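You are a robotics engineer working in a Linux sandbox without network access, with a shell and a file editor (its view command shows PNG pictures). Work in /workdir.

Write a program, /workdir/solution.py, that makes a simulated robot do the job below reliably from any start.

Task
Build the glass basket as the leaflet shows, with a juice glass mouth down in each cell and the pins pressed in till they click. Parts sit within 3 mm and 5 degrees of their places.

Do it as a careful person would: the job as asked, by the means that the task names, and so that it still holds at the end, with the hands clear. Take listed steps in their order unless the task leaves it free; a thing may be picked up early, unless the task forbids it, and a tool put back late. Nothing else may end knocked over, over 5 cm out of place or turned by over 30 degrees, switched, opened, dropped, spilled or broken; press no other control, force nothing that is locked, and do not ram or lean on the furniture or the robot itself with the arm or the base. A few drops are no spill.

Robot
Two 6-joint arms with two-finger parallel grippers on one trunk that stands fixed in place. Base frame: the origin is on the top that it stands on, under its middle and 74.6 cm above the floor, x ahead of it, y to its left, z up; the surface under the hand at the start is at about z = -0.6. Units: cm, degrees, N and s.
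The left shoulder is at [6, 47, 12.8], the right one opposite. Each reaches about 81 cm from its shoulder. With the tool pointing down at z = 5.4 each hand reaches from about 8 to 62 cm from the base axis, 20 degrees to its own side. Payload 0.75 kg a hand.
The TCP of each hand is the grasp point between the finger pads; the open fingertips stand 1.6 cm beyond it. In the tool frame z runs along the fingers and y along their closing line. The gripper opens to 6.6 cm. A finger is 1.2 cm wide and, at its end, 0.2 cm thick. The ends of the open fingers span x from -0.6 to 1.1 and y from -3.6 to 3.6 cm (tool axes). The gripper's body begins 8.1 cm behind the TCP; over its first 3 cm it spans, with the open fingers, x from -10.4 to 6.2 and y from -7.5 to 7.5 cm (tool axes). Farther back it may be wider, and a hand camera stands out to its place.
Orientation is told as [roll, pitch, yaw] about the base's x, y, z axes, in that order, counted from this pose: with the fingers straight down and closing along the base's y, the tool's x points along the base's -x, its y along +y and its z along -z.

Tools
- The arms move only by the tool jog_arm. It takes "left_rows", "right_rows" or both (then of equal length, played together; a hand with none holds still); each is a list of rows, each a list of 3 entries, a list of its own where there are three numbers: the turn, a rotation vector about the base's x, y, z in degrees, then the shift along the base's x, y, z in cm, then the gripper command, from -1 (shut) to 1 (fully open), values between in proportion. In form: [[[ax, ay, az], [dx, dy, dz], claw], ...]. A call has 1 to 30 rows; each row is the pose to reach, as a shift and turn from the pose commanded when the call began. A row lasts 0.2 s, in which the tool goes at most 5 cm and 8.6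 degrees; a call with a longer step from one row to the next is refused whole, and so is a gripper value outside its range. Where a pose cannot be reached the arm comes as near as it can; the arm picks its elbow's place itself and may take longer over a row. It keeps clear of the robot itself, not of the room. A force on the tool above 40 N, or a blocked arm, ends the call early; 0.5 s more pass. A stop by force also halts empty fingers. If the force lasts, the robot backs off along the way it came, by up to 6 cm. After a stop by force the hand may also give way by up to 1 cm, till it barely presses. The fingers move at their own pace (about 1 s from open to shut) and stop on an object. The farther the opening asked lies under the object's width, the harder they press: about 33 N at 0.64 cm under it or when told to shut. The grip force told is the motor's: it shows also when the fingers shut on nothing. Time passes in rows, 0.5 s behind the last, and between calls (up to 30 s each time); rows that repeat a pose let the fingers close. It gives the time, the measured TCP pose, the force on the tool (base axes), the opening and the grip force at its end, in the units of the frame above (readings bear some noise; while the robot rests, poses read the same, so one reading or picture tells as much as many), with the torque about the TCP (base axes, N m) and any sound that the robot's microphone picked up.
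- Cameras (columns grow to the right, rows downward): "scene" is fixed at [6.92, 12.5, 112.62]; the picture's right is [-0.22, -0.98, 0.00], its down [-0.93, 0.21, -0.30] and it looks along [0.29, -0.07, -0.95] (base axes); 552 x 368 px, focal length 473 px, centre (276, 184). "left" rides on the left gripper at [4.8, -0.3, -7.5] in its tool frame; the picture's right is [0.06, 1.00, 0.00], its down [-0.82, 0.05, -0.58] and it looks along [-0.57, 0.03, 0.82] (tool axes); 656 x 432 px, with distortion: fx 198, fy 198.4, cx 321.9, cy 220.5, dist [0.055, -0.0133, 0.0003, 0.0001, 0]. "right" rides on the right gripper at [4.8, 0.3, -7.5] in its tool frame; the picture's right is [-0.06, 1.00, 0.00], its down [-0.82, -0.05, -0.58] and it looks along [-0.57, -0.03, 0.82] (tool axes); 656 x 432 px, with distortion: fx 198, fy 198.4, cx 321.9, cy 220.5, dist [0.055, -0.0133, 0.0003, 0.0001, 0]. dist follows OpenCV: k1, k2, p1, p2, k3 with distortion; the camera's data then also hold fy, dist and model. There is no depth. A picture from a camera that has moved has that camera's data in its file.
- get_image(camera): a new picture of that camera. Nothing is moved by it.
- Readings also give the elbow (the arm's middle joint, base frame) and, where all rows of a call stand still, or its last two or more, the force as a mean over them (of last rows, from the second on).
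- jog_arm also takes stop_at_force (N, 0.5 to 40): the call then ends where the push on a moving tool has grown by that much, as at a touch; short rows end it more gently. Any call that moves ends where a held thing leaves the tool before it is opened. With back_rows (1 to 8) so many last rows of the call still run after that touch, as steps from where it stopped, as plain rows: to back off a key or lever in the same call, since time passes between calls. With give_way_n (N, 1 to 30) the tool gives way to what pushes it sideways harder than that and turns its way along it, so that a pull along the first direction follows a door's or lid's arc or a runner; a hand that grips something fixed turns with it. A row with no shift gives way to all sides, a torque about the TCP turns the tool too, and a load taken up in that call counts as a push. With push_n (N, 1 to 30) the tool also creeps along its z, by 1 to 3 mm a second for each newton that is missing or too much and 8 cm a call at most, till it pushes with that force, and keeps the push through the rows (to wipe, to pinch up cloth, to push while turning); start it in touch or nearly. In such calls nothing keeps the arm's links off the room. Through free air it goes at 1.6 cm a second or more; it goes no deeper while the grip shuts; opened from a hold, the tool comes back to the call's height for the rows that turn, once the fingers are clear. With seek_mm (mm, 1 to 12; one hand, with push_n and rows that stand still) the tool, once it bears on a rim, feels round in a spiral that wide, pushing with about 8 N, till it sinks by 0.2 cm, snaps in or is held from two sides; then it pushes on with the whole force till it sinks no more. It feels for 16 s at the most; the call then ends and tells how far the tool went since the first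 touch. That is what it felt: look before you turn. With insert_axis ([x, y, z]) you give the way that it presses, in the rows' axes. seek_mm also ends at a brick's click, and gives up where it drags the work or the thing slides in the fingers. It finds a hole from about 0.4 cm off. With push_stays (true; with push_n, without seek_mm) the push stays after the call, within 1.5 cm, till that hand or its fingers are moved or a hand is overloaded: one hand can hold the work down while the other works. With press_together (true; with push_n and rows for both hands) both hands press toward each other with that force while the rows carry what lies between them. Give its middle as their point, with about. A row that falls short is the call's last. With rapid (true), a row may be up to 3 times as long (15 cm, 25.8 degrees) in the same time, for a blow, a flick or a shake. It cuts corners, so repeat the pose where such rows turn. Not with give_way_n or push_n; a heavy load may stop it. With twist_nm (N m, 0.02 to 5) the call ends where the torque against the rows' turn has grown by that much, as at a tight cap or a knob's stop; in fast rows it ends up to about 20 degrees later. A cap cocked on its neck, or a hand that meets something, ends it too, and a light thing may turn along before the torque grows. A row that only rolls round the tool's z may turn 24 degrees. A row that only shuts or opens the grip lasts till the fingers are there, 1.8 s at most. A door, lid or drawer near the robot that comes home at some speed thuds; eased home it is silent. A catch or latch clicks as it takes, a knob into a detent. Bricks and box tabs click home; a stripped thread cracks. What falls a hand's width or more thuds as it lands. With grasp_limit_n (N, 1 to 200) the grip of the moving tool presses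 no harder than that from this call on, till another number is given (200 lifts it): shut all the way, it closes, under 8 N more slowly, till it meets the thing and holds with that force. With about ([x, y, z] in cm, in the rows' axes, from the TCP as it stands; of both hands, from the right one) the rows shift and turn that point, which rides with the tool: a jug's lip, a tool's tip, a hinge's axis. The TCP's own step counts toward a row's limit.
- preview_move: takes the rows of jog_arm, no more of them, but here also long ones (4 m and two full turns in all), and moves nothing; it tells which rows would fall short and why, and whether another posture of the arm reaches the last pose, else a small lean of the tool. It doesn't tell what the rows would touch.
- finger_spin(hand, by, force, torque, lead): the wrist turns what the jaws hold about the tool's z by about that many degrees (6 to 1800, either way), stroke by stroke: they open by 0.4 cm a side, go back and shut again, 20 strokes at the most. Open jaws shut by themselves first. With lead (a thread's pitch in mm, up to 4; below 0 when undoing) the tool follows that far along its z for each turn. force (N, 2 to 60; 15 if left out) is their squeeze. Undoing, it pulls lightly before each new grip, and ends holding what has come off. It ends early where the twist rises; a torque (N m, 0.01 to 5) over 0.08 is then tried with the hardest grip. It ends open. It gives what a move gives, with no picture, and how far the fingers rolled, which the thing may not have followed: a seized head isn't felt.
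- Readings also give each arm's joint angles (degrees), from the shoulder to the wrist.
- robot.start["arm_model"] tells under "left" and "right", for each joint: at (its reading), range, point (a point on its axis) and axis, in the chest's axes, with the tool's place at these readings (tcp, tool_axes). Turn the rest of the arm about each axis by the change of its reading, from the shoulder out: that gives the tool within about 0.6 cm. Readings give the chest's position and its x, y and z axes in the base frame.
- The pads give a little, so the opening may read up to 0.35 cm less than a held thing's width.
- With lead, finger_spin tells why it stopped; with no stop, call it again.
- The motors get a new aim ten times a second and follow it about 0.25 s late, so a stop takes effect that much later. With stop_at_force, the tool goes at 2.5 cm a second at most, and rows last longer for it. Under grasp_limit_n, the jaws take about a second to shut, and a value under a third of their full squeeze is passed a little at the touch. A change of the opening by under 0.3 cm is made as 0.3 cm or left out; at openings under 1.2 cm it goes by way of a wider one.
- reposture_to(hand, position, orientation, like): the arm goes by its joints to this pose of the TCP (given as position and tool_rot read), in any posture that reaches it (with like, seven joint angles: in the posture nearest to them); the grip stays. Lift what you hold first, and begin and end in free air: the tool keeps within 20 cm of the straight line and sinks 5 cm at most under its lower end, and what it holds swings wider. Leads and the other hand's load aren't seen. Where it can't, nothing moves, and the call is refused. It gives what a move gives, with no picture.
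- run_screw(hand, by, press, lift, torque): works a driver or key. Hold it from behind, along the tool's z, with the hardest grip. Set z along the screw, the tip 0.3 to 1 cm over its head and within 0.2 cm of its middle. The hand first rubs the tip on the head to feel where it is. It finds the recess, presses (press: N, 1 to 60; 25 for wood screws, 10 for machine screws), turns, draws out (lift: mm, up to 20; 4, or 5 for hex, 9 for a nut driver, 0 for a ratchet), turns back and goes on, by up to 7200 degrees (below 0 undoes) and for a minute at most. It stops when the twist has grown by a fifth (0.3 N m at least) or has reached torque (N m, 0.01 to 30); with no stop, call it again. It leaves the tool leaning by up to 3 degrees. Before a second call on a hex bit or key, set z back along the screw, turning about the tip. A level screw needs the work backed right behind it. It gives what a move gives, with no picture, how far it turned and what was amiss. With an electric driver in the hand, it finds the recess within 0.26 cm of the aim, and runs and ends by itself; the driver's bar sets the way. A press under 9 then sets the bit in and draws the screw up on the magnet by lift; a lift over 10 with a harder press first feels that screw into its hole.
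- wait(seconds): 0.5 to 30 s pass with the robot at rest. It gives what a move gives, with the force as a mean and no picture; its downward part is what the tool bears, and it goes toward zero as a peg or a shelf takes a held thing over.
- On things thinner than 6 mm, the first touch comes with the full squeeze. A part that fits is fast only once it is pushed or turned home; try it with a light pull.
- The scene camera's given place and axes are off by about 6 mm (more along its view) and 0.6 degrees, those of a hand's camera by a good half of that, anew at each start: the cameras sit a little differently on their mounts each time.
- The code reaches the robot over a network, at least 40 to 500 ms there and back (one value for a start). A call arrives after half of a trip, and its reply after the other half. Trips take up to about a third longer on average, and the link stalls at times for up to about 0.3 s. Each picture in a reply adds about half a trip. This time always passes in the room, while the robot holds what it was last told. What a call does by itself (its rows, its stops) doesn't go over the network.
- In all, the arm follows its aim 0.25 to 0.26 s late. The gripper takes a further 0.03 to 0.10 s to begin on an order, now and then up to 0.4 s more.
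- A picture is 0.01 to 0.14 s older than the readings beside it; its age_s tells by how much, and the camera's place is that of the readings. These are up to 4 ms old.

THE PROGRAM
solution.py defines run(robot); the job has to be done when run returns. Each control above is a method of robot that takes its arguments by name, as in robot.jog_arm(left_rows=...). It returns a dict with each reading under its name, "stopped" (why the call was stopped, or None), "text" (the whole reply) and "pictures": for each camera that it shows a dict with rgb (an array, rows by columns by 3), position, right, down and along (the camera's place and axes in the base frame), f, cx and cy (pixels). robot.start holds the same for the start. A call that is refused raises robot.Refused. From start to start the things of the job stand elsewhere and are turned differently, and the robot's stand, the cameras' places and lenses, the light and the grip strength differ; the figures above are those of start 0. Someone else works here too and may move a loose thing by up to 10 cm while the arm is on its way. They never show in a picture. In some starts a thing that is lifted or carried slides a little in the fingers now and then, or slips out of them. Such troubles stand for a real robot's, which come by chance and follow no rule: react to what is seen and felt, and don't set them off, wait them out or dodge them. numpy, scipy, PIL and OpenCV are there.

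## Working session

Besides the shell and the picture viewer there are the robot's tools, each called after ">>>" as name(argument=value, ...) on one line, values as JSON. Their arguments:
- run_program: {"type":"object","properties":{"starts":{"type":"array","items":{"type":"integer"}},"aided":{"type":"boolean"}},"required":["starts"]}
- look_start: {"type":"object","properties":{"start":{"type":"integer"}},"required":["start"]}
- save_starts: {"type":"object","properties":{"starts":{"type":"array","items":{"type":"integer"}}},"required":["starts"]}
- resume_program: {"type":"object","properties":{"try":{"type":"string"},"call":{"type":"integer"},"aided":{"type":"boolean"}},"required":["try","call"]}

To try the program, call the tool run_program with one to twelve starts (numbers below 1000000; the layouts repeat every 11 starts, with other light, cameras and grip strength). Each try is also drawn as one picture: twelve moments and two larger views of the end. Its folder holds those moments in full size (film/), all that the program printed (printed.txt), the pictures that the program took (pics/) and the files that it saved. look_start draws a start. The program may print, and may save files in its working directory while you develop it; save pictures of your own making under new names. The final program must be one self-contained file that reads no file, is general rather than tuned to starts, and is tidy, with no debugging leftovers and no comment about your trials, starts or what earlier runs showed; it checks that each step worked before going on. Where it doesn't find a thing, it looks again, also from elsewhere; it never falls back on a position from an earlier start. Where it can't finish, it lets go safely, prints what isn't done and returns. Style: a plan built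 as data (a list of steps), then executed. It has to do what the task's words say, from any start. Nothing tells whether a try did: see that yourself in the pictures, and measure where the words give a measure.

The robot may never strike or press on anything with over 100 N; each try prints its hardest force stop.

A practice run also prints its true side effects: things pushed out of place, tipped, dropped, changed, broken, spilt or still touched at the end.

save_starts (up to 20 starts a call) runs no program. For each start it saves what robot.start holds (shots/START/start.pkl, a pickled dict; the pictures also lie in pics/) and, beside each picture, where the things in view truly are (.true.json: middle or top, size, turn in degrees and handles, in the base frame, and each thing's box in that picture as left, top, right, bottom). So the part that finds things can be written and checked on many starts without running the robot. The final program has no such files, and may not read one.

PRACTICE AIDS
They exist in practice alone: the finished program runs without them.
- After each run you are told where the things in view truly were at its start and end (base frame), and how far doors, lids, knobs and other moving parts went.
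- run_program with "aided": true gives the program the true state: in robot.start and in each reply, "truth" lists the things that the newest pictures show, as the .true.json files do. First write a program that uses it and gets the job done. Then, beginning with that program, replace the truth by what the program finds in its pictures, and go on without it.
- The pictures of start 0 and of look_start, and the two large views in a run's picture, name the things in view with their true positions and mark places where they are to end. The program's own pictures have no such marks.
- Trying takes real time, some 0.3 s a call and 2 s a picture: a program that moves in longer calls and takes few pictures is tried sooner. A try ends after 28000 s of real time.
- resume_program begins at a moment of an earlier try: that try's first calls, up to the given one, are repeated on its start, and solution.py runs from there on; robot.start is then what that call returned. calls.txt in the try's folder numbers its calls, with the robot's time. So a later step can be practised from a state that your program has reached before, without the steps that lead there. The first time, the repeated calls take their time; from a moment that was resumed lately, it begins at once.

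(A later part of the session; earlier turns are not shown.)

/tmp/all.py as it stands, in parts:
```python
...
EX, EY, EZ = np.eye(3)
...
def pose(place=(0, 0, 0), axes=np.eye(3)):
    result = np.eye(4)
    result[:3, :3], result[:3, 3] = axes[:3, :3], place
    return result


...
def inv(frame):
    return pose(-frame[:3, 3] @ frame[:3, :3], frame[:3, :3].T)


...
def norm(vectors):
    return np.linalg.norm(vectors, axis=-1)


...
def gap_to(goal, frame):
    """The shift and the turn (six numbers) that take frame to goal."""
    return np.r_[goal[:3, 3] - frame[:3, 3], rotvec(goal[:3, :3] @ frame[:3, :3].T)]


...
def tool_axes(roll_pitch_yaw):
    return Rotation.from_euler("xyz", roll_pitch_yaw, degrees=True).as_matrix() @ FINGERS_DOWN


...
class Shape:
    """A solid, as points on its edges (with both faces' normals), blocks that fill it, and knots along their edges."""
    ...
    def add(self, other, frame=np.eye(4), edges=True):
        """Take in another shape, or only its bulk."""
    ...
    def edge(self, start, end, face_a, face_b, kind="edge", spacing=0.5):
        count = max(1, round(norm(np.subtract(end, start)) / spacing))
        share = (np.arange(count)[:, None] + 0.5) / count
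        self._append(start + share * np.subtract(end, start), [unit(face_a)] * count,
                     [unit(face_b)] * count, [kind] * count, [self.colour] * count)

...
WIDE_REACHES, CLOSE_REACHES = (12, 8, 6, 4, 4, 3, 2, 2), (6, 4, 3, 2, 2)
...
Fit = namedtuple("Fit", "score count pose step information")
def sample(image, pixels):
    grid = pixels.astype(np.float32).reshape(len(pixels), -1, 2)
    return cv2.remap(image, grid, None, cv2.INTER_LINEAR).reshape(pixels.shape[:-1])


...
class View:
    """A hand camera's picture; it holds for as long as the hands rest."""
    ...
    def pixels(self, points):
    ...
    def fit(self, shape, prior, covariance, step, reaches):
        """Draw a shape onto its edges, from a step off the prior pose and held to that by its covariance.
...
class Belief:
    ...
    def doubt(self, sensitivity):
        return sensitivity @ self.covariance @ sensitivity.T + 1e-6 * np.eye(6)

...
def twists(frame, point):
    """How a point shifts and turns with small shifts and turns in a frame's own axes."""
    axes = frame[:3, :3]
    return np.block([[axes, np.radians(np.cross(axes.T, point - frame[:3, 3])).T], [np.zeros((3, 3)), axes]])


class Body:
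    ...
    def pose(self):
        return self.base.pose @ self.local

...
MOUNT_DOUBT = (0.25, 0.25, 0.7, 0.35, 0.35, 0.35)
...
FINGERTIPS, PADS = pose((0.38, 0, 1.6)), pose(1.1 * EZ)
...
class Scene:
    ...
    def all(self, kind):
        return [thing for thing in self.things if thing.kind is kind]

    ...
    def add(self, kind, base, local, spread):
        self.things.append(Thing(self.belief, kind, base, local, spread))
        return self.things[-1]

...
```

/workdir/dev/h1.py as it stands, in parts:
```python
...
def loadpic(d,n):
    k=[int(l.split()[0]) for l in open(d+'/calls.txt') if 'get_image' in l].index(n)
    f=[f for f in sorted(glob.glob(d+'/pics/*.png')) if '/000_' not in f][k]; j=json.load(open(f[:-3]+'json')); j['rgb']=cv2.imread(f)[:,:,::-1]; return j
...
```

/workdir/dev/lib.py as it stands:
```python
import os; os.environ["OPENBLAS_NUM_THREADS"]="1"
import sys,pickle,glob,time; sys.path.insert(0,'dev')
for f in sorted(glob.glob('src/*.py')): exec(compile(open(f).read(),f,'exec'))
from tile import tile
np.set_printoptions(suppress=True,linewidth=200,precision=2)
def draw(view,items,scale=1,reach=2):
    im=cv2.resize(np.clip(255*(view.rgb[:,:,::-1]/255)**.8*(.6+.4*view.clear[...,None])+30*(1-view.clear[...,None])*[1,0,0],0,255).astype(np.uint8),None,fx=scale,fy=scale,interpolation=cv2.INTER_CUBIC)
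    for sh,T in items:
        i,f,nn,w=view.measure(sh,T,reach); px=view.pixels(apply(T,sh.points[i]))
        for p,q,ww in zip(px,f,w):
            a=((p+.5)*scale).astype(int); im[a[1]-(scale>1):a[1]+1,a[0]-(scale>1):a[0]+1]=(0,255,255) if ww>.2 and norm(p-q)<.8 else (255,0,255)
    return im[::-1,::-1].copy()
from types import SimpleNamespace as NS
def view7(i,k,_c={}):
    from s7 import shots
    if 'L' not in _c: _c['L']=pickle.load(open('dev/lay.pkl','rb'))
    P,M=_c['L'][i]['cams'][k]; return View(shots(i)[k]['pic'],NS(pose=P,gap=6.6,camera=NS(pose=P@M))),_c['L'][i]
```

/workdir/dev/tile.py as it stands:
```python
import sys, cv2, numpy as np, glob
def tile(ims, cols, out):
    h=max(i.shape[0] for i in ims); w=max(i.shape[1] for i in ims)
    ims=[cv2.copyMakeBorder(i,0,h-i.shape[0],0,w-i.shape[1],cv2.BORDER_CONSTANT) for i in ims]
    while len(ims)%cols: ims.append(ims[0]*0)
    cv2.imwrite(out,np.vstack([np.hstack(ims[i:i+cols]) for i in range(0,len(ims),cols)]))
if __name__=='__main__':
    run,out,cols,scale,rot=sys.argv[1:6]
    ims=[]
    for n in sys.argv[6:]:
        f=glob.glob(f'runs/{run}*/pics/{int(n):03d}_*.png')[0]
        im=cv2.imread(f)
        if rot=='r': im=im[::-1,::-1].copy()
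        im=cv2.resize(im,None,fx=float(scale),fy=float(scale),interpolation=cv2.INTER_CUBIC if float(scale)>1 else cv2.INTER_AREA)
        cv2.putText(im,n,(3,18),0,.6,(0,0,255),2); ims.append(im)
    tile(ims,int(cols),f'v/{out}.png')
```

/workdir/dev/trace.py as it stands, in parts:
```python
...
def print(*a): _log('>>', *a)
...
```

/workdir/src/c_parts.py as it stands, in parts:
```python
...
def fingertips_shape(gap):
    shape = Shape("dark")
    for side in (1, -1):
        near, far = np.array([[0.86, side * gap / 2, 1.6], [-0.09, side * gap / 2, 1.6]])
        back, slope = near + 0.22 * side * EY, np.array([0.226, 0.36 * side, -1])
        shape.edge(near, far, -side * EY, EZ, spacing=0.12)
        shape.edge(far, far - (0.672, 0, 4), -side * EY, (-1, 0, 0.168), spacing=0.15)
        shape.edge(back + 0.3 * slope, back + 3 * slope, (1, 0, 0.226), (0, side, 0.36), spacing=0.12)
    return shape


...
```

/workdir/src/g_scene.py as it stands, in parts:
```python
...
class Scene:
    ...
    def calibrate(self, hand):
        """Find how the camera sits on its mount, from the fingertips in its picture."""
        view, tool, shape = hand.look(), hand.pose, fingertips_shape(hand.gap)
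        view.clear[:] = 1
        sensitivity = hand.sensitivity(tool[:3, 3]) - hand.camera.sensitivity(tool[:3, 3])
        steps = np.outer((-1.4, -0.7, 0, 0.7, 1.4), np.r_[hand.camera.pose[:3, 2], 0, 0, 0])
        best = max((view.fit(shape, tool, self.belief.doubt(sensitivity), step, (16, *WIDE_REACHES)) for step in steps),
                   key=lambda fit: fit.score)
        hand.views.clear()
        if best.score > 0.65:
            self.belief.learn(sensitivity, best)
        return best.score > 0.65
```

```bash
cd /workdir && cat runs/033_start59/pics/001_left.json; echo; cat dev/show.py | head -30; cat > dev/c1.py <<'EOF'
from lib import *
import json
from PIL import Image
def pic(run,n,side):
    d=json.load(open(f'runs/{run}/pics/{n:03d}_{side}.json')); d['rgb']=np.array(Image.open(f'runs/{run}/pics/{n:03d}_{side}.png').convert('RGB')); return d
def mount0(side):
    s=1 if side=='left' else -1
    return None
def one(run,side,most=14,show=False):
    tr=pickle.load(open(f'runs/{run}/trace.pkl','rb')); seen=set(); out=[]; ims=[]
    for f in tr['fits']:
        if f['side']!=side or f['n'] in seen or f['gap']<6.4: continue
        seen.add(f['n'])
        if len(seen)>most: break
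        try: p=pic(run,f['n'],side)
        except FileNotFoundError: continue
        M=inv(f['tool'])@f['camera']
        v=View(p,NS(pose=np.eye(4),gap=f['gap'],camera=NS(pose=M))); v.clear[:]=1
        S=-twists(M,np.zeros(3)); C=S@np.diag(MOUNT_DOUBT)**2@S.T+1e-6*np.eye(6)
        sh=fingertips_shape(f['gap'])
        b=max((v.fit(sh,np.eye(4),C,np.r_[M[:3,2],0,0,0]*k,(16,*WIDE_REACHES)) for k in (-.7,0,.7)),key=lambda x:x.score)
        out.append([f['n'],b.score,*gap_to(b.pose@FINGERTIPS,FINGERTIPS)])
        if show: ims.append(draw(v,[(sh,b.pose)],2)[:520,250:1070])
    return np.array(out),ims
if __name__=='__main__':
    for run in sys.argv[1:]:
        for side in ('left','right'):
            o,_=one(run,side,30)
            g=o[o[:,1]>.65]
            print(run,side,len(o),len(g),'median',np.median(g[:,2:],0),'mad',1.48*np.median(abs(g[:,2:]-np.median(g[:,2:],0)),0)[:3],'max',abs(g[:,2:5]-np.median(g[:,2:5],0)).max(0))
EOF
python3 dev/c1.py $(ls runs | grep ^033)
```

```text
{"position": [28.77, 10.88, 29.83], "right": [-0.0535, 0.9985, 0.0153], "down": [0.8227, 0.0354, 0.5674], "along": [0.566, 0.043, -0.8233], "f": 198.0, "cx": 321.9, "cy": 220.5, "fy": 198.4, "dist": [0.055, -0.0133, 0.0003, 0.0001, 0], "model": "radial", "age_s": 0.034}
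"""show.py RUN cols scale pic pic[:x0,y0,x1,y1] ... : pictures with the fitted models"""
from lib import *
import json
KINDS={k.name:k for k in list(globals().values()) if isinstance(k,Kind)}
def loadpic(d,n):
    k=[int(l.split()[0]) for l in open(d+'/calls.txt') if 'get_image' in l].index(n)
    f=sorted((f for f in glob.glob(f'{d}/pics/*.png') if '/000_' not in f),key=lambda f:int(os.path.basename(f).split('_')[0]))[k]; j=json.load(open(f[:-4]+'.json')); j['rgb']=cv2.imread(f)[:,:,::-1].copy(); return j
def viewof(d,e): return View(loadpic(d,e['n']),NS(pose=e['tool'],gap=e['gap'],camera=NS(pose=e['camera'])))
def modelof(e):
    sh=Shape().add(KINDS[e['kind']].shape)
    if 'blocks' in e: return sh.add(NS(blocks=e['blocks'],knots=np.zeros((0,3))),inv(e['prior']),edges=False)
    for k,P in e['all']: sh.add(KINDS[k].shape,inv(e['pose'])@P,edges=False)
    return sh
def rundir(r): return sorted(glob.glob(f'runs/{r}') or glob.glob(f'runs/{r}*'))[-1]
if __name__=='__main__':
    if os.path.exists('v/a.png'): os.remove('v/a.png')
    d=rundir(sys.argv[1]); F=pickle.load(open(d+'/trace.pkl','rb'))['fits']; sc=int(sys.argv[3]); ims=[]
    for a in sys.argv[4:]:
        raw=a[0]=='r'; a=a.lstrip('r'); n=int(a.split(':')[0]); E=[e for e in F if e['n']==n]
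        if E and not raw:
            v=viewof(d,E[-1]); im=draw(v,[(modelof(e),E[-1]['camera']@inv(e['camera'])@e['pose']) for e in E],sc)
        else: im=cv2.resize((255*(loadpic(d,n)['rgb'][::-1,::-1,::-1]/255)**.8).astype(np.uint8),None,fx=sc,fy=sc,interpolation=cv2.INTER_CUBIC)
        if ':' in a: x0,y0,x1,y1=[int(x)*sc for x in a.split(':')[1].split(',')]; im=im[y0:y1,x0:x1].copy()
        cv2.putText(im,str(n),(3,18),0,.6,(0,0,255),2); ims.append(im)
    tile(ims,int(sys.argv[2]),'v/a.png')
033_start55 left 5 4 median [-0.01  0.    0.03 -0.14 -0.01 -0.1 ] mad [0.02 0.01 0.06] max [0.73 0.15 1.47]
033_start55 right 4 3 median [-0.   -0.04  0.11  0.16 -0.09  0.03] mad [0.   0.06 0.16] max [0.33 0.08 0.26]
033_start56 left 4 2 median [-0.   -0.    0.02 -0.06  0.02 -0.05] mad [0.   0.01 0.  ] max [0.   0.01 0.  ]
033_start56 right 2 2 median [-0.23 -0.02  0.3   0.07  0.01  0.  ] mad [0.32 0.02 0.41] max [0.22 0.01 0.27]
033_start57 left 5 5 median [-0.01  0.    0.01  0.06 -0.17 -0.09] mad [0.5  0.01 1.31] max [0.74 0.32 1.07]
033_start57 right 4 2 median [-0.11  0.13 -0.06 -0.27  0.04  0.61] mad [0.6  0.3  1.13] max [0.4  0.2  0.76]
033_start58 left 5 3 median [-0.02  0.01  0.02 -0.01 -0.22  0.04] mad [0.01 0.02 0.05] max [0.73 0.11 1.18]
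033_start58 right 2 1 median [ 0.    0.01 -0.02  0.49  0.08  0.27] mad [0. 0. 0.] max [0. 0. 0.]
033_start59 left 4 3 median [-0.28  0.33  0.79 -0.61 -0.12  0.92] mad [0.   0.   0.05] max [0.   0.   0.04]
033_start59 right 3 2 median [ 0.15  0.17 -0.47 -0.08 -0.01  0.72] mad [0.22 0.23 0.69] max [0.15 0.16 0.47]
033_start60 left 6 3 median [-0.01  0.    0.01 -0.03 -0.23 -0.02] mad [0.01 0.01 0.04] max [0.72 0.06 1.25]
033_start60 right 6 1 median [-0.02  0.01  0.03  0.17 -0.22  0.34] mad [0. 0. 0.] max [0. 0. 0.]
033_start61 left 7 5 median [-0.01  0.01  0.   -0.14 -0.06 -0.08] mad [0.09 0.03 0.16] max [0.8  0.07 1.3 ]
033_start61 right 5 5 median [ 0.32  0.32 -0.98 -0.47  0.03  1.23] mad [0.01 0.   0.01] max [0.02 0.01 0.03]
033_start62 left 5 2 median [ 0.   -0.01 -0.04 -0.1  -0.18  0.05] mad [0.   0.01 0.  ] max [0.   0.01 0.  ]
033_start62 right 7 6 median [ 0.   -0.   -0.01 -0.01 -0.01 -0.01] mad [0.02 0.01 0.06] max [0.03 0.01 0.07]
033_start63 left 5 3 median [-0.    0.   -0.   -0.04  0.07  0.02] mad [0.01 0.01 0.01] max [0.33 0.33 0.91]
033_start63 right 3 3 median [ 0.3   0.33 -0.89 -0.36  0.19  1.33] mad [0.   0.   0.01] max [0.02 0.   0.02]
033_start64 left 6 5 median [-0.02  0.01 -0.   -0.16 -0.13 -0.05] mad [0.01 0.02 0.02] max [0.83 0.13 1.4 ]
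033_start64 right 4 3 median [-0.01  0.    0.01  0.21 -0.09  0.12] mad [0.   0.01 0.  ] max [0.25 0.32 0.77]
033_start65 left 7 4 median [ 0.01  0.   -0.04 -0.19 -0.13 -0.09] mad [0.02 0.01 0.03] max [0.81 0.11 1.28]
033_start65 right 2 2 median [-0.01  0.    0.02  0.13 -0.33  0.04] mad [0.   0.   0.01] max [0.   0.   0.01]
```

```bash
cd /workdir && python3 - <<'EOF'
s=open('dev/c1.py').read()
s=s.replace("try: p=pic(run,f['n'],side)\n        except FileNotFoundError: continue","p=loadpic('runs/'+run,f['n'])").replace("import json\n","import json\nfrom show import loadpic\n")
open('dev/c1.py','w').write(s)
EOF
python3 dev/c1.py $(ls runs | grep -E '^033')
```

```text
033_start55 left 30 29 median [ 0.   -0.   -0.02  0.    0.15 -0.1 ] mad [0.01 0.   0.04] max [0.57 0.33 1.76]
033_start55 right 30 21 median [-0.    0.   -0.01  0.1  -0.05  0.16] mad [0.03 0.07 0.2 ] max [0.26 0.33 0.8 ]
033_start56 left 30 30 median [ 0.03 -0.02 -0.03  0.14  0.27 -0.2 ] mad [0.05 0.03 0.07] max [0.29 0.32 0.82]
033_start56 right 30 30 median [ 0.31  0.32 -0.91 -0.35  0.04  1.14] mad [0.02 0.02 0.06] max [0.34 0.35 1.05]
033_start57 left 30 27 median [-0.01  0.    0.    0.11 -0.11  0.05] mad [0.01 0.01 0.01] max [0.36 0.32 0.89]
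033_start57 right 30 28 median [ 0.29  0.33 -0.81 -0.41  0.2   1.16] mad [0.01 0.   0.04] max [0.31 0.33 0.86]
033_start58 left 30 29 median [-0.   -0.   -0.02  0.14  0.06  0.03] mad [0.02 0.01 0.03] max [0.29 0.31 0.84]
033_start58 right 30 25 median [-0.    0.   -0.03  0.36 -0.04  0.18] mad [0.01 0.   0.03] max [0.41 0.32 1.13]
033_start59 left 30 30 median [-0.26  0.32  0.72 -0.64 -0.04  0.89] mad [0.02 0.01 0.05] max [0.3  0.32 0.84]
033_start59 right 30 29 median [-0.    0.   -0.    0.08 -0.01  0.03] mad [0.   0.   0.01] max [0.32 0.33 0.96]
033_start60 left 30 29 median [ 0.01 -0.01 -0.01  0.06 -0.05 -0.07] mad [0.01 0.02 0.04] max [0.31 0.31 0.87]
033_start60 right 30 18 median [ 0.29  0.31 -0.89 -0.31 -0.01  1.05] mad [0.01 0.   0.02] max [0.48 0.49 1.38]
033_start61 left 30 29 median [ 0.01  0.   -0.02 -0.08  0.15 -0.13] mad [0.02 0.01 0.03] max [0.3  0.34 0.81]
033_start61 right 30 23 median [ 0.31  0.32 -0.93 -0.47  0.02  1.2 ] mad [0.01 0.01 0.03] max [0.31 0.33 0.98]
033_start62 left 30 30 median [-0.   -0.01 -0.02  0.01 -0.09  0.02] mad [0.01 0.01 0.02] max [0.28 0.31 0.83]
033_start62 right 30 28 median [-0.    0.   -0.01 -0.07  0.08  0.04] mad [0.01 0.01 0.02] max [0.33 0.31 0.98]
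033_start63 left 30 30 median [ 0.01 -0.01 -0.01  0.02  0.06 -0.05] mad [0.02 0.02 0.05] max [0.34 0.32 0.91]
033_start63 right 30 30 median [ 0.3   0.33 -0.87 -0.24  0.24  1.4 ] mad [0.01 0.   0.04] max [0.32 0.34 0.95]
033_start64 left 30 30 median [-0.    0.   -0.05 -0.04  0.02 -0.1 ] mad [0.01 0.01 0.03] max [0.3  0.32 0.85]
033_start64 right 30 30 median [-0.01  0.    0.01  0.2  -0.05  0.13] mad [0.01 0.   0.03] max [0.28 0.32 0.85]
033_start65 left 30 30 median [ 0.01 -0.   -0.04 -0.02 -0.03 -0.07] mad [0.02 0.02 0.04] max [0.32 0.31 0.87]
033_start65 right 30 29 median [-0.01  0.01  0.03  0.13 -0.31  0.05] mad [0.   0.   0.01] max [0.01 0.01 0.03]
```

```bash
cd /workdir && cat > dev/c2.py <<'EOF'
from lib import *
from show import loadpic
def fits(run,side,k=0):
    tr=pickle.load(open(f'runs/{run}/trace.pkl','rb'))
    F=[f for f in tr['fits'] if f['side']==side and f['gap']>6.4]; f=F[0]
    n=(1 if side=='left' else 2) if k==0 else sorted({g['n'] for g in F})[k]
    p=loadpic('runs/'+run,n); M=inv(f['tool0'])@f['cam0']
    v=View(p,NS(pose=np.eye(4),gap=f['gap'],camera=NS(pose=M))); v.clear[:]=1
    S=-twists(M,np.zeros(3)); C=S@np.diag(MOUNT_DOUBT)**2@S.T+1e-6*np.eye(6); sh=fingertips_shape(f['gap'])
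    rng=np.random.default_rng(0); out=[]
    for st,re in [(np.zeros(6),CLOSE_REACHES)]+[(s,(16,*WIDE_REACHES)) for s in rng.multivariate_normal(np.zeros(6),C,30)]+[(s,WIDE_REACHES) for s in rng.multivariate_normal(np.zeros(6),C,30)]:
        b=v.fit(sh,np.eye(4),C,st,re); g=gap_to(b.pose@FINGERTIPS,FINGERTIPS)
        if b.score>.5 and all(norm(g[:3]-o[1][:3])>.2 for o in out): out.append((b,g))
    return v,sh,out
if __name__=='__main__':
    ims=[]
    for a in sys.argv[1:]:
        run,side,k=a.split(','); v,sh,out=fits(run,side,int(k))
        for b,g in out: print(a,f'{b.score:.2f}',b.count,g)
        out=out[:1]+sorted(out[1:],key=lambda o:-o[0].score)[:1]
        for b,g in out: ims.append(draw(v,[(sh,b.pose)],3)[330:720,560:1440].copy())
    tile(ims,2,'v/a.png')
EOF
python3 dev/c2.py 033_start59,left,0 033_start56,right,0 033_start63,right,3
```

```text
033_start59,left,0 0.76 118 [ 0.01  0.    0.   -0.17  0.15 -0.11]
033_start59,left,0 0.83 118 [-0.28  0.33  0.85 -0.67 -0.02  0.99]
033_start59,left,0 0.62 118 [ 0.33  0.32 -1.01 -0.29 -0.02  1.23]
033_start59,left,0 0.62 118 [-0.77 -0.1   2.24 -0.2  -0.14 -0.64]
033_start59,left,0 0.57 118 [-0.56  0.48  1.2  -0.33  0.36 -0.4 ]
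033_start59,left,0 0.63 118 [ 0.08  0.62 -0.21 -0.92  0.03  2.14]
033_start56,right,0 0.98 118 [ 0.   -0.   -0.   -0.03  0.05 -0.02]
033_start56,right,0 0.85 118 [ 0.32 -0.31 -0.87  0.3   0.18 -1.26]
033_start56,right,0 0.54 118 [-0.8  -0.6   1.85  0.34 -0.1  -0.19]
033_start63,right,3 0.58 118 [-0.14 -0.15  0.42  0.14  0.16 -0.47]
033_start63,right,3 0.80 118 [ 0.61  0.02 -1.72  0.2   0.65  0.14]
033_start63,right,3 0.58 118 [ 0.23 -0.45 -0.67  0.91  0.09 -1.49]
033_start63,right,3 0.55 118 [ 0.33  0.26 -0.67 -0.41  0.26 -0.14]
033_start63,right,3 0.72 118 [ 0.29  0.34 -0.86 -0.45  0.16  1.39]
```

View /workdir/v/a.png

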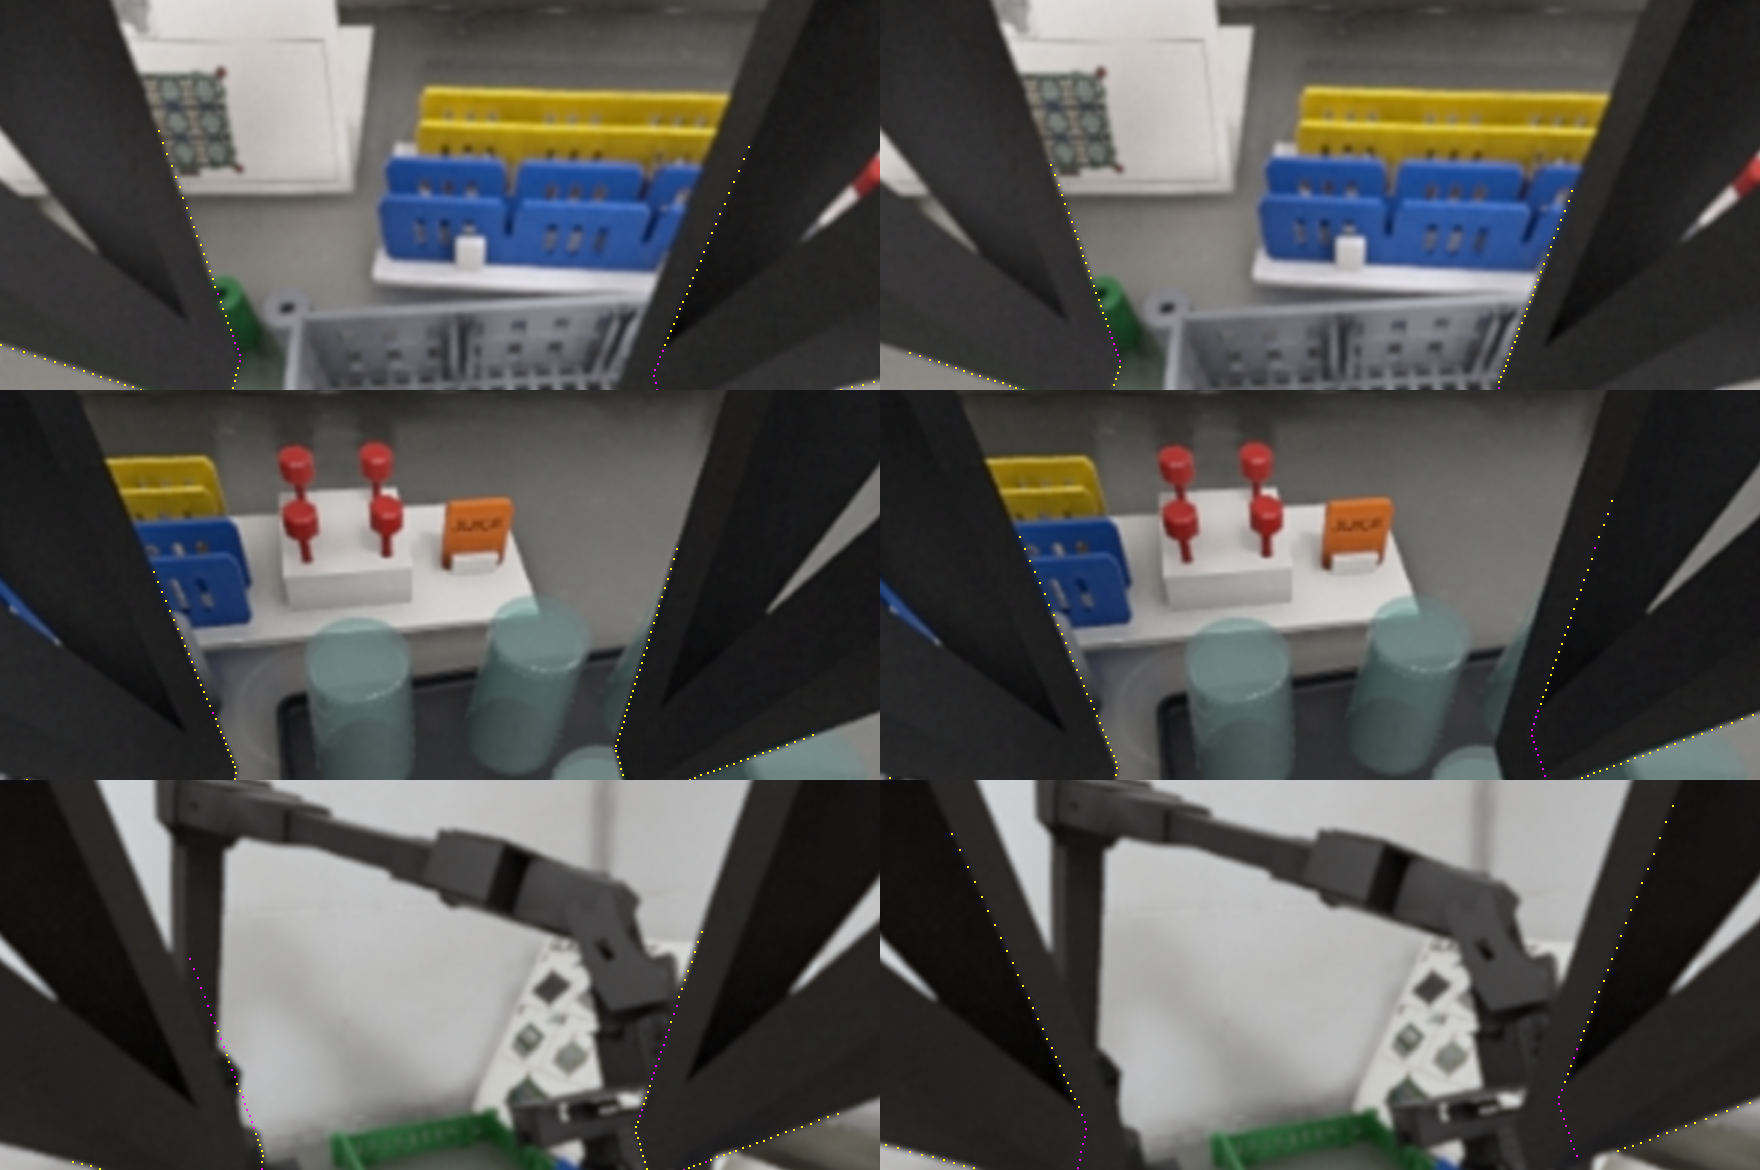

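```bash
cd /workdir && sed -n 1,60p src/b_shape.py; ls shots | tr '\n' ' '; ls shots/110 shots/110/pics; nproc; python3 - <<'EOF'
import glob,json,pickle
d=pickle.load(open('shots/110/start.pkl','rb')); print(d.keys()); print({k:v for k,v in d['pictures']['left'].items() if k!='rgb'}, d['left_position'], d['left_tool_rot'], d['left_finger_gap'])
print(sorted({int(r.split('start')[1]) for r in glob.glob('runs/*start*')}))
EOF
head -5 runs/033_start59/calls.txt; ls runs/033_start59
```

```text
# ---------------------------------------------------------------- shapes

CORNERS = ((1, 1), (-1, 1), (-1, -1), (1, -1))


def spokes(count):
    angles = np.arange(count) * 2 * math.pi / count
    return np.c_[np.cos(angles), np.sin(angles), np.zeros(count)]


class Shape:
    """A solid, as points on its edges (with both faces' normals), blocks that fill it, and knots along their edges."""

    def __init__(self, colour="grey"):
        self.colour = colour
        self.points, self.face_a, self.face_b, self.knots = np.zeros((4, 0, 3))
        self.kinds, self.colours = np.zeros((2, 0), "U8")
        self.blocks = np.zeros((0, 4, 4))

    def add(self, other, frame=np.eye(4), edges=True):
        """Take in another shape, or only its bulk."""
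        self.blocks = np.vstack([self.blocks, other.blocks @ inv(frame)])
        self.knots = np.vstack([self.knots, apply(frame, other.knots)])
        if edges:
            self._append(apply(frame, other.points), other.face_a @ frame[:3, :3].T,
                         other.face_b @ frame[:3, :3].T, other.kinds, other.colours)
        return self

    def _append(self, points, face_a, face_b, kinds, colours):
        self.points = np.vstack([self.points, points])
        self.face_a = np.vstack([self.face_a, face_a])
        self.face_b = np.vstack([self.face_b, face_b])
        self.kinds = np.concatenate([self.kinds, kinds])
        self.colours = np.concatenate([self.colours, colours])

    def edge(self, start, end, face_a, face_b, kind="edge", spacing=0.5):
        count = max(1, round(norm(np.subtract(end, start)) / spacing))
        share = (np.arange(count)[:, None] + 0.5) / count
        self._append(start + share * np.subtract(end, start), [unit(face_a)] * count,
                     [unit(face_b)] * count, [kind] * count, [self.colour] * count)

    def outline(self, corners, normal, kind="edge", spacing=0.5, hole=False):
        """The edges round a flat face, or round a hole in it."""
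        corners = np.array(corners, float)
        following = np.roll(corners, -1, axis=0)
        sense = np.sign(np.cross(corners, following).sum(0) @ normal) * (-1 if hole else 1)
        for start, end in zip(corners, following):
            self.edge(start, end, normal, sense * np.cross(end - start, normal), kind, spacing)

    def panel(self, middle, half_u, half_v, normal, kind="edge", spacing=0.5, hole=False):
        self.outline([middle + a * half_u + b * half_v for a, b in CORNERS], normal, kind, spacing, hole)

    def circle(self, middle, radius, normal, kind="edge", count=16, hole=False):
        for out in spokes(count):
            point = middle + radius * out
            self.edge(point, point, normal, -out if hole else out, kind)

    def mantle(self, foot, foot_radius, height, top_radius, count=24, spacing=0.5):
0 1 10 110 111 112 113 114 115 116 117 118 119 120 122 123 124 125 128 129 131 136 147 2 3 4 5 6 7 8 9 shots/110:
pics
start.pkl

shots/110/pics:
000_left.json
000_left.png
000_right.json
000_right.png
000_scene.json
000_scene.png
2
dict_keys(['stopped', 'text', 't', 'left_position', 'left_tool_rot', 'left_ft_force', 'left_wrist_torque', 'left_finger_gap', 'left_finger_force', 'left_joint angles', 'left_elbow', 'right_position', 'right_tool_rot', 'right_ft_force', 'right_wrist_torque', 'right_finger_gap', 'right_finger_force', 'right_joint angles', 'right_elbow', 'chest position', 'chest axes', 'pictures', 'arm_model'])
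{'position': array([23.5 ,  5.99, 34.58]), 'right': array([-0.0559,  0.9983,  0.0138]), 'down': array([0.8217, 0.0382, 0.5687]), 'along': array([ 0.5672,  0.0432, -0.8224]), 'f': 198.0, 'cx': 321.9, 'cy': 220.5, 'fy': 198.4, 'dist': array([ 0.055 , -0.0133,  0.0003,  0.0001,  0.    ]), 'model': 'radial', 'age_s': 0.019} [28.19, 6.21, 27.15] [0.8, 0.4, -0.2] 6.6
[0, 1, 2, 3, 4, 5, 6, 7, 8, 9, 10, 11, 12, 13, 14, 15, 16, 17, 18, 19, 20, 21, 22, 23, 24, 25, 26, 28, 29, 32, 33, 34, 35, 36, 37, 38, 39, 40, 41, 42, 43, 44, 45, 46, 47, 48, 49, 50, 51, 52, 53, 54, 55, 56, 57, 58, 59, 60, 61, 62, 63, 64, 65, 125]
1 0.1 s get_image
2 0.3 s get_image
3 3.5 s jog_arm
4 3.5 s get_image
5 8.9 s jog_arm
calls.txt
film
film.png
log.txt
pics
printed.txt
solution.py
trace.pkl
```

```bash
cd /workdir && cat > dev/c3.py <<'EOF'
from lib import *
import json
d0=pickle.load(open('shots/110/start.pkl','rb'))
M0={s:inv(pose(d0[s+'_position'],tool_axes(d0[s+'_tool_rot'])))@pose(d0['pictures'][s]['position'],np.array([d0['pictures'][s][k] for k in ('right','down','along')]).T) for s in ('left','right')}
D={}
for r in sorted(glob.glob('runs/*start*')):
    if os.path.exists(r+'/pics/000_left.png') and 'get_image' in open(r+'/calls.txt').readline() and float(open(r+'/calls.txt').readline().split()[1])<3 and r[5:8] not in ('021','022','023','030'): D[int(r.split('start')[1])]=r
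for r in glob.glob('shots/*'): D[int(r.split('/')[1])]=r
def load(f):
    j=json.load(open(f[:-4]+'.json')); j['rgb']=cv2.imread(f)[:,:,::-1].copy(); return j
def view(p,side):
    M=M0[side]; v=View(p,NS(pose=np.eye(4),gap=6.6,camera=NS(pose=M))); v.clear[:]=1
    S=-twists(M,np.zeros(3)); return v,M,S@np.diag(MOUNT_DOUBT)**2@S.T+1e-6*np.eye(6)
def tip(b): return gap_to(b.pose@FINGERTIPS,FINGERTIPS)[:3]
def current(v,M,C,sh):
    return max((v.fit(sh,np.eye(4),C,np.r_[M[:3,2],0,0,0]*k,(16,*WIDE_REACHES)) for k in (-1.4,-.7,0,.7,1.4)),key=lambda x:x.score)
def cands(v,M,C,sh,n=25):
    rng=np.random.default_rng(0); out=[]
    fs=[v.fit(sh,np.eye(4),C,s,re) for re in ((16,*WIDE_REACHES),WIDE_REACHES[1:]) for s in rng.multivariate_normal(np.zeros(6),C*1.5,n)]
    for b in sorted(fs,key=lambda f:-f.score):
        if all(norm(tip(b)-tip(o))>.25 for o in out): out.append(b)
    return out
if __name__=='__main__':
    sh=fingertips_shape(6.6); R={}
    for s,r in sorted(D.items()):
        for side in ('left','right'):
            v,M,C=view(load(f'{r}/pics/000_{side}.png'),side); c=current(v,M,C,sh); o=cands(v,M,C,sh); R[s,side]=(c,o)
            if norm(tip(c)-tip(o[0]))>.2 or o[0].score-o[1].score<.06 or c.score<.7: print(s,side,f'{c.score:.2f}',tip(c),'|',*[f'{b.score:.2f} {tip(b)}' for b in o[:3]])
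    print(len(R)); pickle.dump({k:(tuple(c),[tuple(x) for x in o]) for k,(c,o) in R.items()},open('/tmp/c3.pkl','wb'))
EOF
time python3 dev/c3.py
```

```text
Traceback (most recent call last):
  File "/workdir/dev/c3.py", line 7, in <module>
    if os.path.exists(r+'/pics/000_left.png') and 'get_image' in open(r+'/calls.txt').readline() and float(open(r+'/calls.txt').readline().split()[1])<3 and r[5:8] not in ('021','022','023','030'): D[int(r.split('start')[1])]=r
                                                                 ~~~~^^^^^^^^^^^^^^^^
FileNotFoundError: [Errno 2] No such file or directory: 'runs/001_start0/calls.txt'

real	0m0.441s
user	0m0.415s
sys	0m0.024s
```

```bash
cd /workdir && sed -i "s|if os.path.exists(r+'/pics/000_left.png') and|if os.path.exists(r+'/pics/000_left.png') and os.path.exists(r+'/calls.txt') and|" dev/c3.py && time python3 dev/c3.py
```

```text
1 left 0.90 [0.08 0.52 0.29] | 0.90 [0.08 0.52 0.3 ] 0.85 [ 0.35  0.19 -0.49] 0.48 [ 0.96 -0.31 -1.99]
12 right 0.86 [ 0.09 -0.34  0.01] | 0.86 [ 0.09 -0.34  0.01] 0.83 [-0.08 -0.55  0.49] 0.75 [ 0.35 -0.02 -0.76]
20 left 0.86 [ 0.22  0.19 -0.22] | 0.86 [ 0.22  0.19 -0.22] 0.81 [ 0.49 -0.14 -1.05] 0.59 [-0.02  0.47  0.44]
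22 left 0.87 [0.08 0.04 0.05] | 0.87 [0.08 0.04 0.05] 0.82 [ 0.38 -0.29 -0.81] 0.68 [ 0.4   0.34 -0.9 ]
23 left 0.82 [-0.17  0.45  0.  ] | 0.82 [-0.17  0.45  0.  ] 0.80 [ 0.12  0.11 -0.82] 0.63 [ 0.18  0.72 -1.06]
32 left 0.80 [-0.07  0.16  0.12] | 0.80 [-0.07  0.16  0.12] 0.78 [ 0.24 -0.17 -0.76] 0.72 [-0.04  0.25  0.41]
33 left 0.84 [-0.11  0.    0.47] | 0.84 [-0.11  0.    0.47] 0.83 [ 0.21 -0.31 -0.44] 0.72 [ 0.49 -0.01 -1.35]
44 left 0.77 [-0.47  0.05  0.26] | 0.77 [-0.47  0.05  0.26] 0.74 [-0.14 -0.25 -0.68] 0.59 [-0.63  0.21  0.7 ]
45 left 0.89 [-0.39  0.21  0.61] | 0.89 [-0.39  0.21  0.6 ] 0.83 [-0.08 -0.11 -0.29] 0.63 [-0.59  0.34  0.92]
59 left 0.67 [ 0.17  0.17 -0.38] | 0.83 [-0.14  0.41  0.22] 0.75 [ 0.14  0.08 -0.63] 0.67 [ 0.17  0.17 -0.38]
65 left 0.87 [-0.58  0.24  0.65] | 0.87 [-0.58  0.24  0.65] 0.82 [-0.26 -0.06 -0.25] 0.50 [-0.04 -0.15 -0.59]
110 left 0.85 [-0.11 -0.19  0.43] | 0.85 [-0.11 -0.19  0.43] 0.81 [ 0.22 -0.48 -0.48] 0.70 [ 0.2   0.12 -0.48]
122 left 0.79 [ 0.22  0.11 -0.64] | 0.78 [ 0.22  0.11 -0.64] 0.74 [ 0.52 -0.23 -1.45] 0.56 [ 0.01  0.35 -0.06]
147 left 0.75 [ 0.27  0.39 -0.97] | 0.86 [ 0.03  0.73 -0.26] 0.75 [ 0.27  0.39 -0.97] 0.60 [-0.11  0.63  0.16]
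166
real	1m17.390s
user	1m16.952s
sys	0m0.132s
```

```bash
cd /workdir && grep -n '"dark"' src/*.py | cut -c1-140; cat > dev/c4.py <<'EOF'
from c3 import *
R=pickle.load(open('/tmp/c3.pkl','rb'))
def shape(kinds,gap=6.6):
    shape = Shape("dark")
    for side in (1, -1):
        near, far = np.array([[0.86, side * gap / 2, 1.6], [-0.09, side * gap / 2, 1.6]])
        back, slope = near + 0.22 * side * EY, np.array([0.226, 0.36 * side, -1])
        k=[x.replace('#',str(side)) for x in kinds]
        shape.edge(near, far, -side * EY, EZ, k[0], spacing=0.12)
        shape.edge(far, far - (0.672, 0, 4), -side * EY, (-1, 0, 0.168), k[1], spacing=0.15)
        shape.edge(back + 0.3 * slope, back + 3 * slope, (1, 0, 0.226), (0, side, 0.36), k[2], spacing=0.12)
    return shape
def floor(v,M):
    return float(np.median(sample(v.rgb.max(2)/130,v.pixels(np.array([[.3-.1*k,s*(3.3+.05),1.2-.3*k] for s in (1,-1) for k in range(3)])))))
MAPS={'cur':lambda m,g,l:-np.log(g+.06)/2,'max':lambda m,g,l:-np.log(m+.06)/2,'max.3':lambda m,g,l:-np.log(m+.3)*.8,'floor':lambda m,g,l:-np.log(np.maximum(m,l)+.06)/2,'floor.85':lambda m,g,l:-np.log(np.maximum(m,.85*l)+.06)/2}
res={k:[] for k in MAPS}; sh=shape(('e','e','e'))
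for (s,side),(c,o) in R.items():
    v,M,C=view(load(f'{D[s]}/pics/000_{side}.png'),side); o=[Fit(*x) for x in o[:5]]; l=floor(v,M)
    for k,f in MAPS.items():
        v.maps['dark']=f(v.rgb.max(2)/130,v.rgb[...,:2].max(2)/130,l).astype(np.float32)
        fs=[v.fit(sh,np.eye(4),C,x.step,(4,3,2,2)) for x in o]
        res[k].append([s,side=='left',fs[0].score,fs[0].score-max([f.score for f in fs[1:] if norm(tip(f)-tip(fs[0]))>.3]+[0]),*(tip(fs[0])-tip(o[0])),l])
for k,r in res.items():
    r=np.array(r); print(k,'score pct',np.percentile(r[:,2],[0,5,50]),'margin',np.percentile(r[:,3],[0,2,5,10,50]),'worst',r[np.argsort(r[:,3])[:4],:2].tolist(),'shift',r[:,4:7].mean(0),r[:,4:7].std(0))
print(np.percentile(r[:,7],[0,10,50,90,100]))
EOF
python3 dev/c4.py
```

```text
src/c_parts.py:129:    shape = Shape("dark")
src/d_vision.py:63:                "dark": lambda: -np.log(np.maximum(r, g) + 0.06) / 2,
cur score pct [0.77 0.83 0.95] margin [0.01 0.03 0.05 0.08 0.16] worst [[33.0, 1.0], [32.0, 1.0], [23.0, 1.0], [44.0, 1.0]] shift [ 0.  0. -0.] [0. 0. 0.]
max score pct [0.78 0.84 0.96] margin [0.01 0.04 0.05 0.08 0.17] worst [[33.0, 1.0], [23.0, 1.0], [32.0, 1.0], [44.0, 1.0]] shift [ 0. -0.  0.] [0. 0. 0.]
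max.3 score pct [0.78 0.83 0.96] margin [0.02 0.04 0.05 0.09 0.18] worst [[23.0, 1.0], [32.0, 1.0], [12.0, 0.0], [65.0, 1.0]] shift [-0.    0.    0.01] [0.   0.   0.01]
floor score pct [0.15 0.62 0.91] margin [0.01 0.1  0.14 0.17 0.27] worst [[42.0, 0.0], [35.0, 1.0], [32.0, 1.0], [117.0, 0.0]] shift [-0.01  0.    0.04] [0.01 0.01 0.06]
floor.85 score pct [0.49 0.71 0.93] margin [0.09 0.13 0.14 0.18 0.25] worst [[32.0, 1.0], [45.0, 1.0], [44.0, 1.0], [117.0, 0.0]] shift [-0.01  0.    0.02] [0.01 0.01 0.04]
[0.13 0.18 0.28 0.57 1.15]
```

```bash
cd /workdir && cat > dev/c5.py <<'EOF'
from c3 import *
R=pickle.load(open('/tmp/c3.pkl','rb'))
def shape(kinds,gap=6.6,ln=4):
    shape = Shape("dark")
    for side in (1, -1):
        near, far = np.array([[0.86, side * gap / 2, 1.6], [-0.09, side * gap / 2, 1.6]])
        back, slope = near + 0.22 * side * EY, np.array([0.226, 0.36 * side, -1])
        k=[x.replace('#',str(side)) for x in kinds]
        shape.edge(near, far, -side * EY, EZ, k[0], spacing=0.12)
        shape.edge(far, far - (0.672, 0, 4), -side * EY, (-1, 0, 0.168), k[1], spacing=0.15)
        shape.edge(back + 0.3 * slope, back + 3 * slope, (1, 0, 0.226), (0, side, 0.36), k[2], spacing=0.12)
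    return shape
def shape2(tipsp,sp2,kinds,gap=6.6):
    shape = Shape("dark")
    for side in (1, -1):
        near, far = np.array([[0.86, side * gap / 2, 1.6], [-0.09, side * gap / 2, 1.6]])
        back, slope = near + 0.22 * side * EY, np.array([0.226, 0.36 * side, -1])
        k=[x.replace('#',str(side)) for x in kinds]
        shape.edge(near, far, -side * EY, EZ, k[0], spacing=tipsp)
        shape.edge(far, far - (0.672, 0, 4), -side * EY, (-1, 0, 0.168), k[1], spacing=sp2)
        shape.edge(back + 0.3 * slope, back + 3 * slope, (1, 0, 0.226), (0, side, 0.36), k[2], spacing=0.12)
    return shape
SH={'cur':shape('eee'),'tip#':shape(('t#','e','e')),'all#':shape(('t#','s#','b#')),'tip# .06':shape2(.06,.15,('t#','e','e')),'tip .06':shape2(.06,.15,('t','e','e'))}
res={k:[] for k in SH}
for (s,side),(c,o) in R.items():
    v,M,C=view(load(f'{D[s]}/pics/000_{side}.png'),side); o=[Fit(*x) for x in o[:5]]
    v.maps['dark']=(-np.log(v.rgb.max(2)/130+.06)/2).astype(np.float32)
    for k,sh in SH.items():
        fs=[v.fit(sh,np.eye(4),C,x.step,(4,3,2,2)) for x in o]
        res[k].append([s,side=='left',fs[0].score,fs[0].score-max([f.score for f in fs[1:] if norm(tip(f)-tip(fs[0]))>.3]+[0]),*(tip(fs[0])-tip(o[0]))])
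for k,r in res.items():
    r=np.array(r); print(k,'score pct',np.percentile(r[:,2],[0,5,15,50]),'margin',np.percentile(r[:,3],[0,2,5,10,50]),'worst',r[np.argsort(r[:,3])[:4],:4].round(2).tolist(),'false max',np.sort(r[:,2]-r[:,3])[-5:],'shift',r[:,4:7].mean(0),r[:,4:7].std(0))
EOF
python3 dev/c5.py
```

```text
cur score pct [0.78 0.84 0.88 0.96] margin [0.01 0.04 0.05 0.08 0.17] worst [[33.0, 1.0, 0.84, 0.01], [23.0, 1.0, 0.82, 0.02], [32.0, 1.0, 0.81, 0.02], [44.0, 1.0, 0.78, 0.03]] false max [0.87 0.87 0.88 0.88 0.88] shift [ 0. -0.  0.] [0. 0. 0.]
tip# score pct [0.62 0.83 0.88 0.96] margin [0.   0.05 0.15 0.19 0.42] worst [[42.0, 1.0, 0.77, 0.0], [122.0, 1.0, 0.62, 0.04], [12.0, 0.0, 0.77, 0.04], [39.0, 0.0, 0.87, 0.05]] false max [0.75 0.76 0.77 0.77 0.83] shift [ 0. -0.  0.] [0. 0. 0.]
all# score pct [0.71 0.82 0.86 0.95] margin [0.06 0.13 0.16 0.19 0.29] worst [[12.0, 0.0, 0.83, 0.06], [122.0, 1.0, 0.71, 0.1], [23.0, 1.0, 0.78, 0.12], [32.0, 1.0, 0.8, 0.12]] false max [0.73 0.73 0.73 0.73 0.77] shift [ 0. -0.  0.] [0. 0. 0.]
tip# .06 score pct [0.5  0.82 0.89 0.97] margin [-0.12  0.01  0.1   0.16  0.48] worst [[122.0, 1.0, 0.5, -0.12], [42.0, 1.0, 0.74, -0.07], [39.0, 0.0, 0.8, -0.06], [13.0, 0.0, 0.75, -0.01]] false max [0.79 0.8  0.8  0.81 0.86] shift [-0.   -0.    0.01] [0.   0.   0.01]
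tip .06 score pct [0.69 0.84 0.89 0.97] margin [-0.02  0.04  0.11  0.16  0.29] worst [[39.0, 0.0, 0.84, -0.02], [42.0, 1.0, 0.79, -0.01], [13.0, 0.0, 0.8, 0.03], [12.0, 0.0, 0.79, 0.04]] false max [0.79 0.8  0.8  0.81 0.86] shift [-0.   -0.    0.01] [0.   0.   0.01]
```

```bash
cd /workdir && cat > /tmp/e.py <<'EOF'
import sys; sys.path.insert(0,'dev'); from ed import *
cut('c','        shape.edge(near, far, -side * EY, EZ, spacing=0.12)','    return shape\n\n\ndef leaflet_shape','''        shape.edge(near, far, -side * EY, EZ, f"tip {side}", 0.12)
        shape.edge(far, far - (0.672, 0, 4), -side * EY, (-1, 0, 0.168), f"pad {side}", 0.15)
        shape.edge(back + 0.3 * slope, back + 3 * slope, (1, 0, 0.226), (0, side, 0.36), f"back {side}", 0.12)
''')
sub('d','"dark": lambda: -np.log(np.maximum(r, g) + 0.06) / 2,','"dark": lambda: -np.log(np.max([r, g, b], 0) + 0.06) / 2,')
cut('g','        steps = np.outer((-1.4','        hand.views.clear()','''        steps = [np.r_[hand.camera.pose[:3, :3] @ shift, 0, 0, 0]
                 for shift in product((-0.6, -0.2, 0.2, 0.6), (-0.2, 0.2), (-1.2, -0.4, 0.4, 1.2))]
        best = max((view.fit(shape, tool, self.belief.doubt(sensitivity), step, WIDE_REACHES) for step in steps),
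                   key=lambda fit: fit.score)
''')
EOF
python3 /tmp/e.py; diff -r src bak/src_033; cat > dev/c6.py <<'EOF'
from c3 import *
from show import loadpic
R=pickle.load(open('/tmp/c3.pkl','rb')); sh=fingertips_shape(6.6)
def new(v,M,C,sh):
    fs=[v.fit(sh,np.eye(4),C,np.r_[M[:3,:3]@s,0,0,0],WIDE_REACHES) for s in product((-0.6, -0.2, 0.2, 0.6), (-0.2, 0.2), (-1.2, -0.4, 0.4, 1.2))]
    b=max(fs,key=lambda f:f.score); return b,sum(norm(tip(f)-tip(b))<.15 for f in fs)
rows=[]; t=time.time()
for (s,side),(c,o) in R.items():
    v,M,C=view(load(f'{D[s]}/pics/000_{side}.png'),side); b,n=new(v,M,C,sh); rows.append([s,side=='left',b.score,n,norm(tip(b)-tip(Fit(*o[0])))])
rows=np.array(rows); print((time.time()-t)/len(rows),'score',np.percentile(rows[:,2],[0,5,50]),'hits',np.percentile(rows[:,3],[0,5,50]),'worst',rows[np.argsort(-rows[:,4])[:4]])
bad=tot=rej=0
for s in range(55,66):
    run=f'runs/033_start{s}'; tr=pickle.load(open(run+'/trace.pkl','rb'))
    for side in ('left','right'):
        for n,gap in sorted({(f['n'],f['gap']) for f in tr['fits'] if f['side']==side and f['gap']>6.5})[:8]:
            v,M,C=view(loadpic(run,n),side); b,k=new(v,M,C,fingertips_shape(gap)); e=tip(b)-tip(Fit(*R[s,side][1][0])); tot+=1
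            if b.score<=.65: rej+=1
            elif norm(e)>.25: bad+=1; print(s,side,n,round(b.score,2),e)
print(tot,rej,bad)
EOF
python3 dev/c6.py | head -40
```

```text
diff -r src/c_parts.py bak/src_033/c_parts.py
133,135c133,135
<         shape.edge(near, far, -side * EY, EZ, f"tip {side}", 0.12)
<         shape.edge(far, far - (0.672, 0, 4), -side * EY, (-1, 0, 0.168), f"pad {side}", 0.15)
<         shape.edge(back + 0.3 * slope, back + 3 * slope, (1, 0, 0.226), (0, side, 0.36), f"back {side}", 0.12)
---
>         shape.edge(near, far, -side * EY, EZ, spacing=0.12)
>         shape.edge(far, far - (0.672, 0, 4), -side * EY, (-1, 0, 0.168), spacing=0.15)
>         shape.edge(back + 0.3 * slope, back + 3 * slope, (1, 0, 0.226), (0, side, 0.36), spacing=0.12)
diff -r src/d_vision.py bak/src_033/d_vision.py
63c63
<                 "dark": lambda: -np.log(np.max([r, g, b], 0) + 0.06) / 2,
---
>                 "dark": lambda: -np.log(np.maximum(r, g) + 0.06) / 2,
diff -r src/g_scene.py bak/src_033/g_scene.py
198,200c198,199
<         steps = [np.r_[hand.camera.pose[:3, :3] @ shift, 0, 0, 0]
<                  for shift in product((-0.6, -0.2, 0.2, 0.6), (-0.2, 0.2), (-1.2, -0.4, 0.4, 1.2))]
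<         best = max((view.fit(shape, tool, self.belief.doubt(sensitivity), step, WIDE_REACHES) for step in steps),
---
>         steps = np.outer((-1.4, -0.7, 0, 0.7, 1.4), np.r_[hand.camera.pose[:3, 2], 0, 0, 0])
>         best = max((view.fit(shape, tool, self.belief.doubt(sensitivity), step, (16, *WIDE_REACHES)) for step in steps),
0.27036248057721607 score [0.72 0.82 0.95] hits [ 4.   6.  12.5] worst [[ 26.     1.     0.93  10.     0.01]
 [ 40.     1.     0.98  14.     0.01]
 [ 40.     0.     1.    10.     0.01]
 [113.     1.     0.97  13.     0.01]]
176 44 0
```

```bash
cd /workdir && sed -e 's/if b.score<=.65: rej+=1/if b.score<=.65: rej+=1; print(f"{s}{side[0]}{n}:{b.score:.2f}\/{norm(e):.1f}",end=" ")/' -e 's/in R.items():/in list(R.items())[:5]:/' dev/c6.py > dev/c7.py; python3 dev/c7.py | head
```

```text
0.252642822265625 score [0.87 0.87 0.95] hits [9. 9. 9.] worst [[ 0.    1.    0.95  9.    0.01]
 [ 1.    1.    0.89  9.    0.  ]
 [ 2.    1.    0.87  9.    0.  ]
 [ 1.    0.    0.95 14.    0.  ]]
55r26:0.60/0.1 55r28:0.61/0.1 55r31:0.58/0.1 55r36:0.55/0.1 55r44:0.51/0.1 55r49:0.57/0.1 56r14:0.63/0.1 57l60:0.55/0.0 57r27:0.55/1.1 57r30:0.60/0.0 57r35:0.62/0.0 58r26:0.61/0.1 58r28:0.50/1.9 58r31:0.54/1.0 58r36:0.50/1.9 58r44:0.63/0.1 58r49:0.56/0.1 59r34:0.60/1.1 59r40:0.63/1.9 59r53:0.58/0.0 60r14:0.60/0.6 60r28:0.51/0.9 60r30:0.49/1.0 60r33:0.47/1.9 60r38:0.50/1.0 60r46:0.52/1.1 60r51:0.50/1.0 61r14:0.61/1.0 61r28:0.56/1.0 61r30:0.53/1.1 61r33:0.56/1.0 61r38:0.57/1.1 61r46:0.59/1.1 61r51:0.56/1.0 62l51:0.60/0.2 62r29:0.56/0.6 62r32:0.63/0.1 63r26:0.59/0.9 63r28:0.59/1.0 63r31:0.59/1.0 63r36:0.54/1.8 63r44:0.63/1.0 63r49:0.52/1.8 65r48:0.64/0.0 176 44 0
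```

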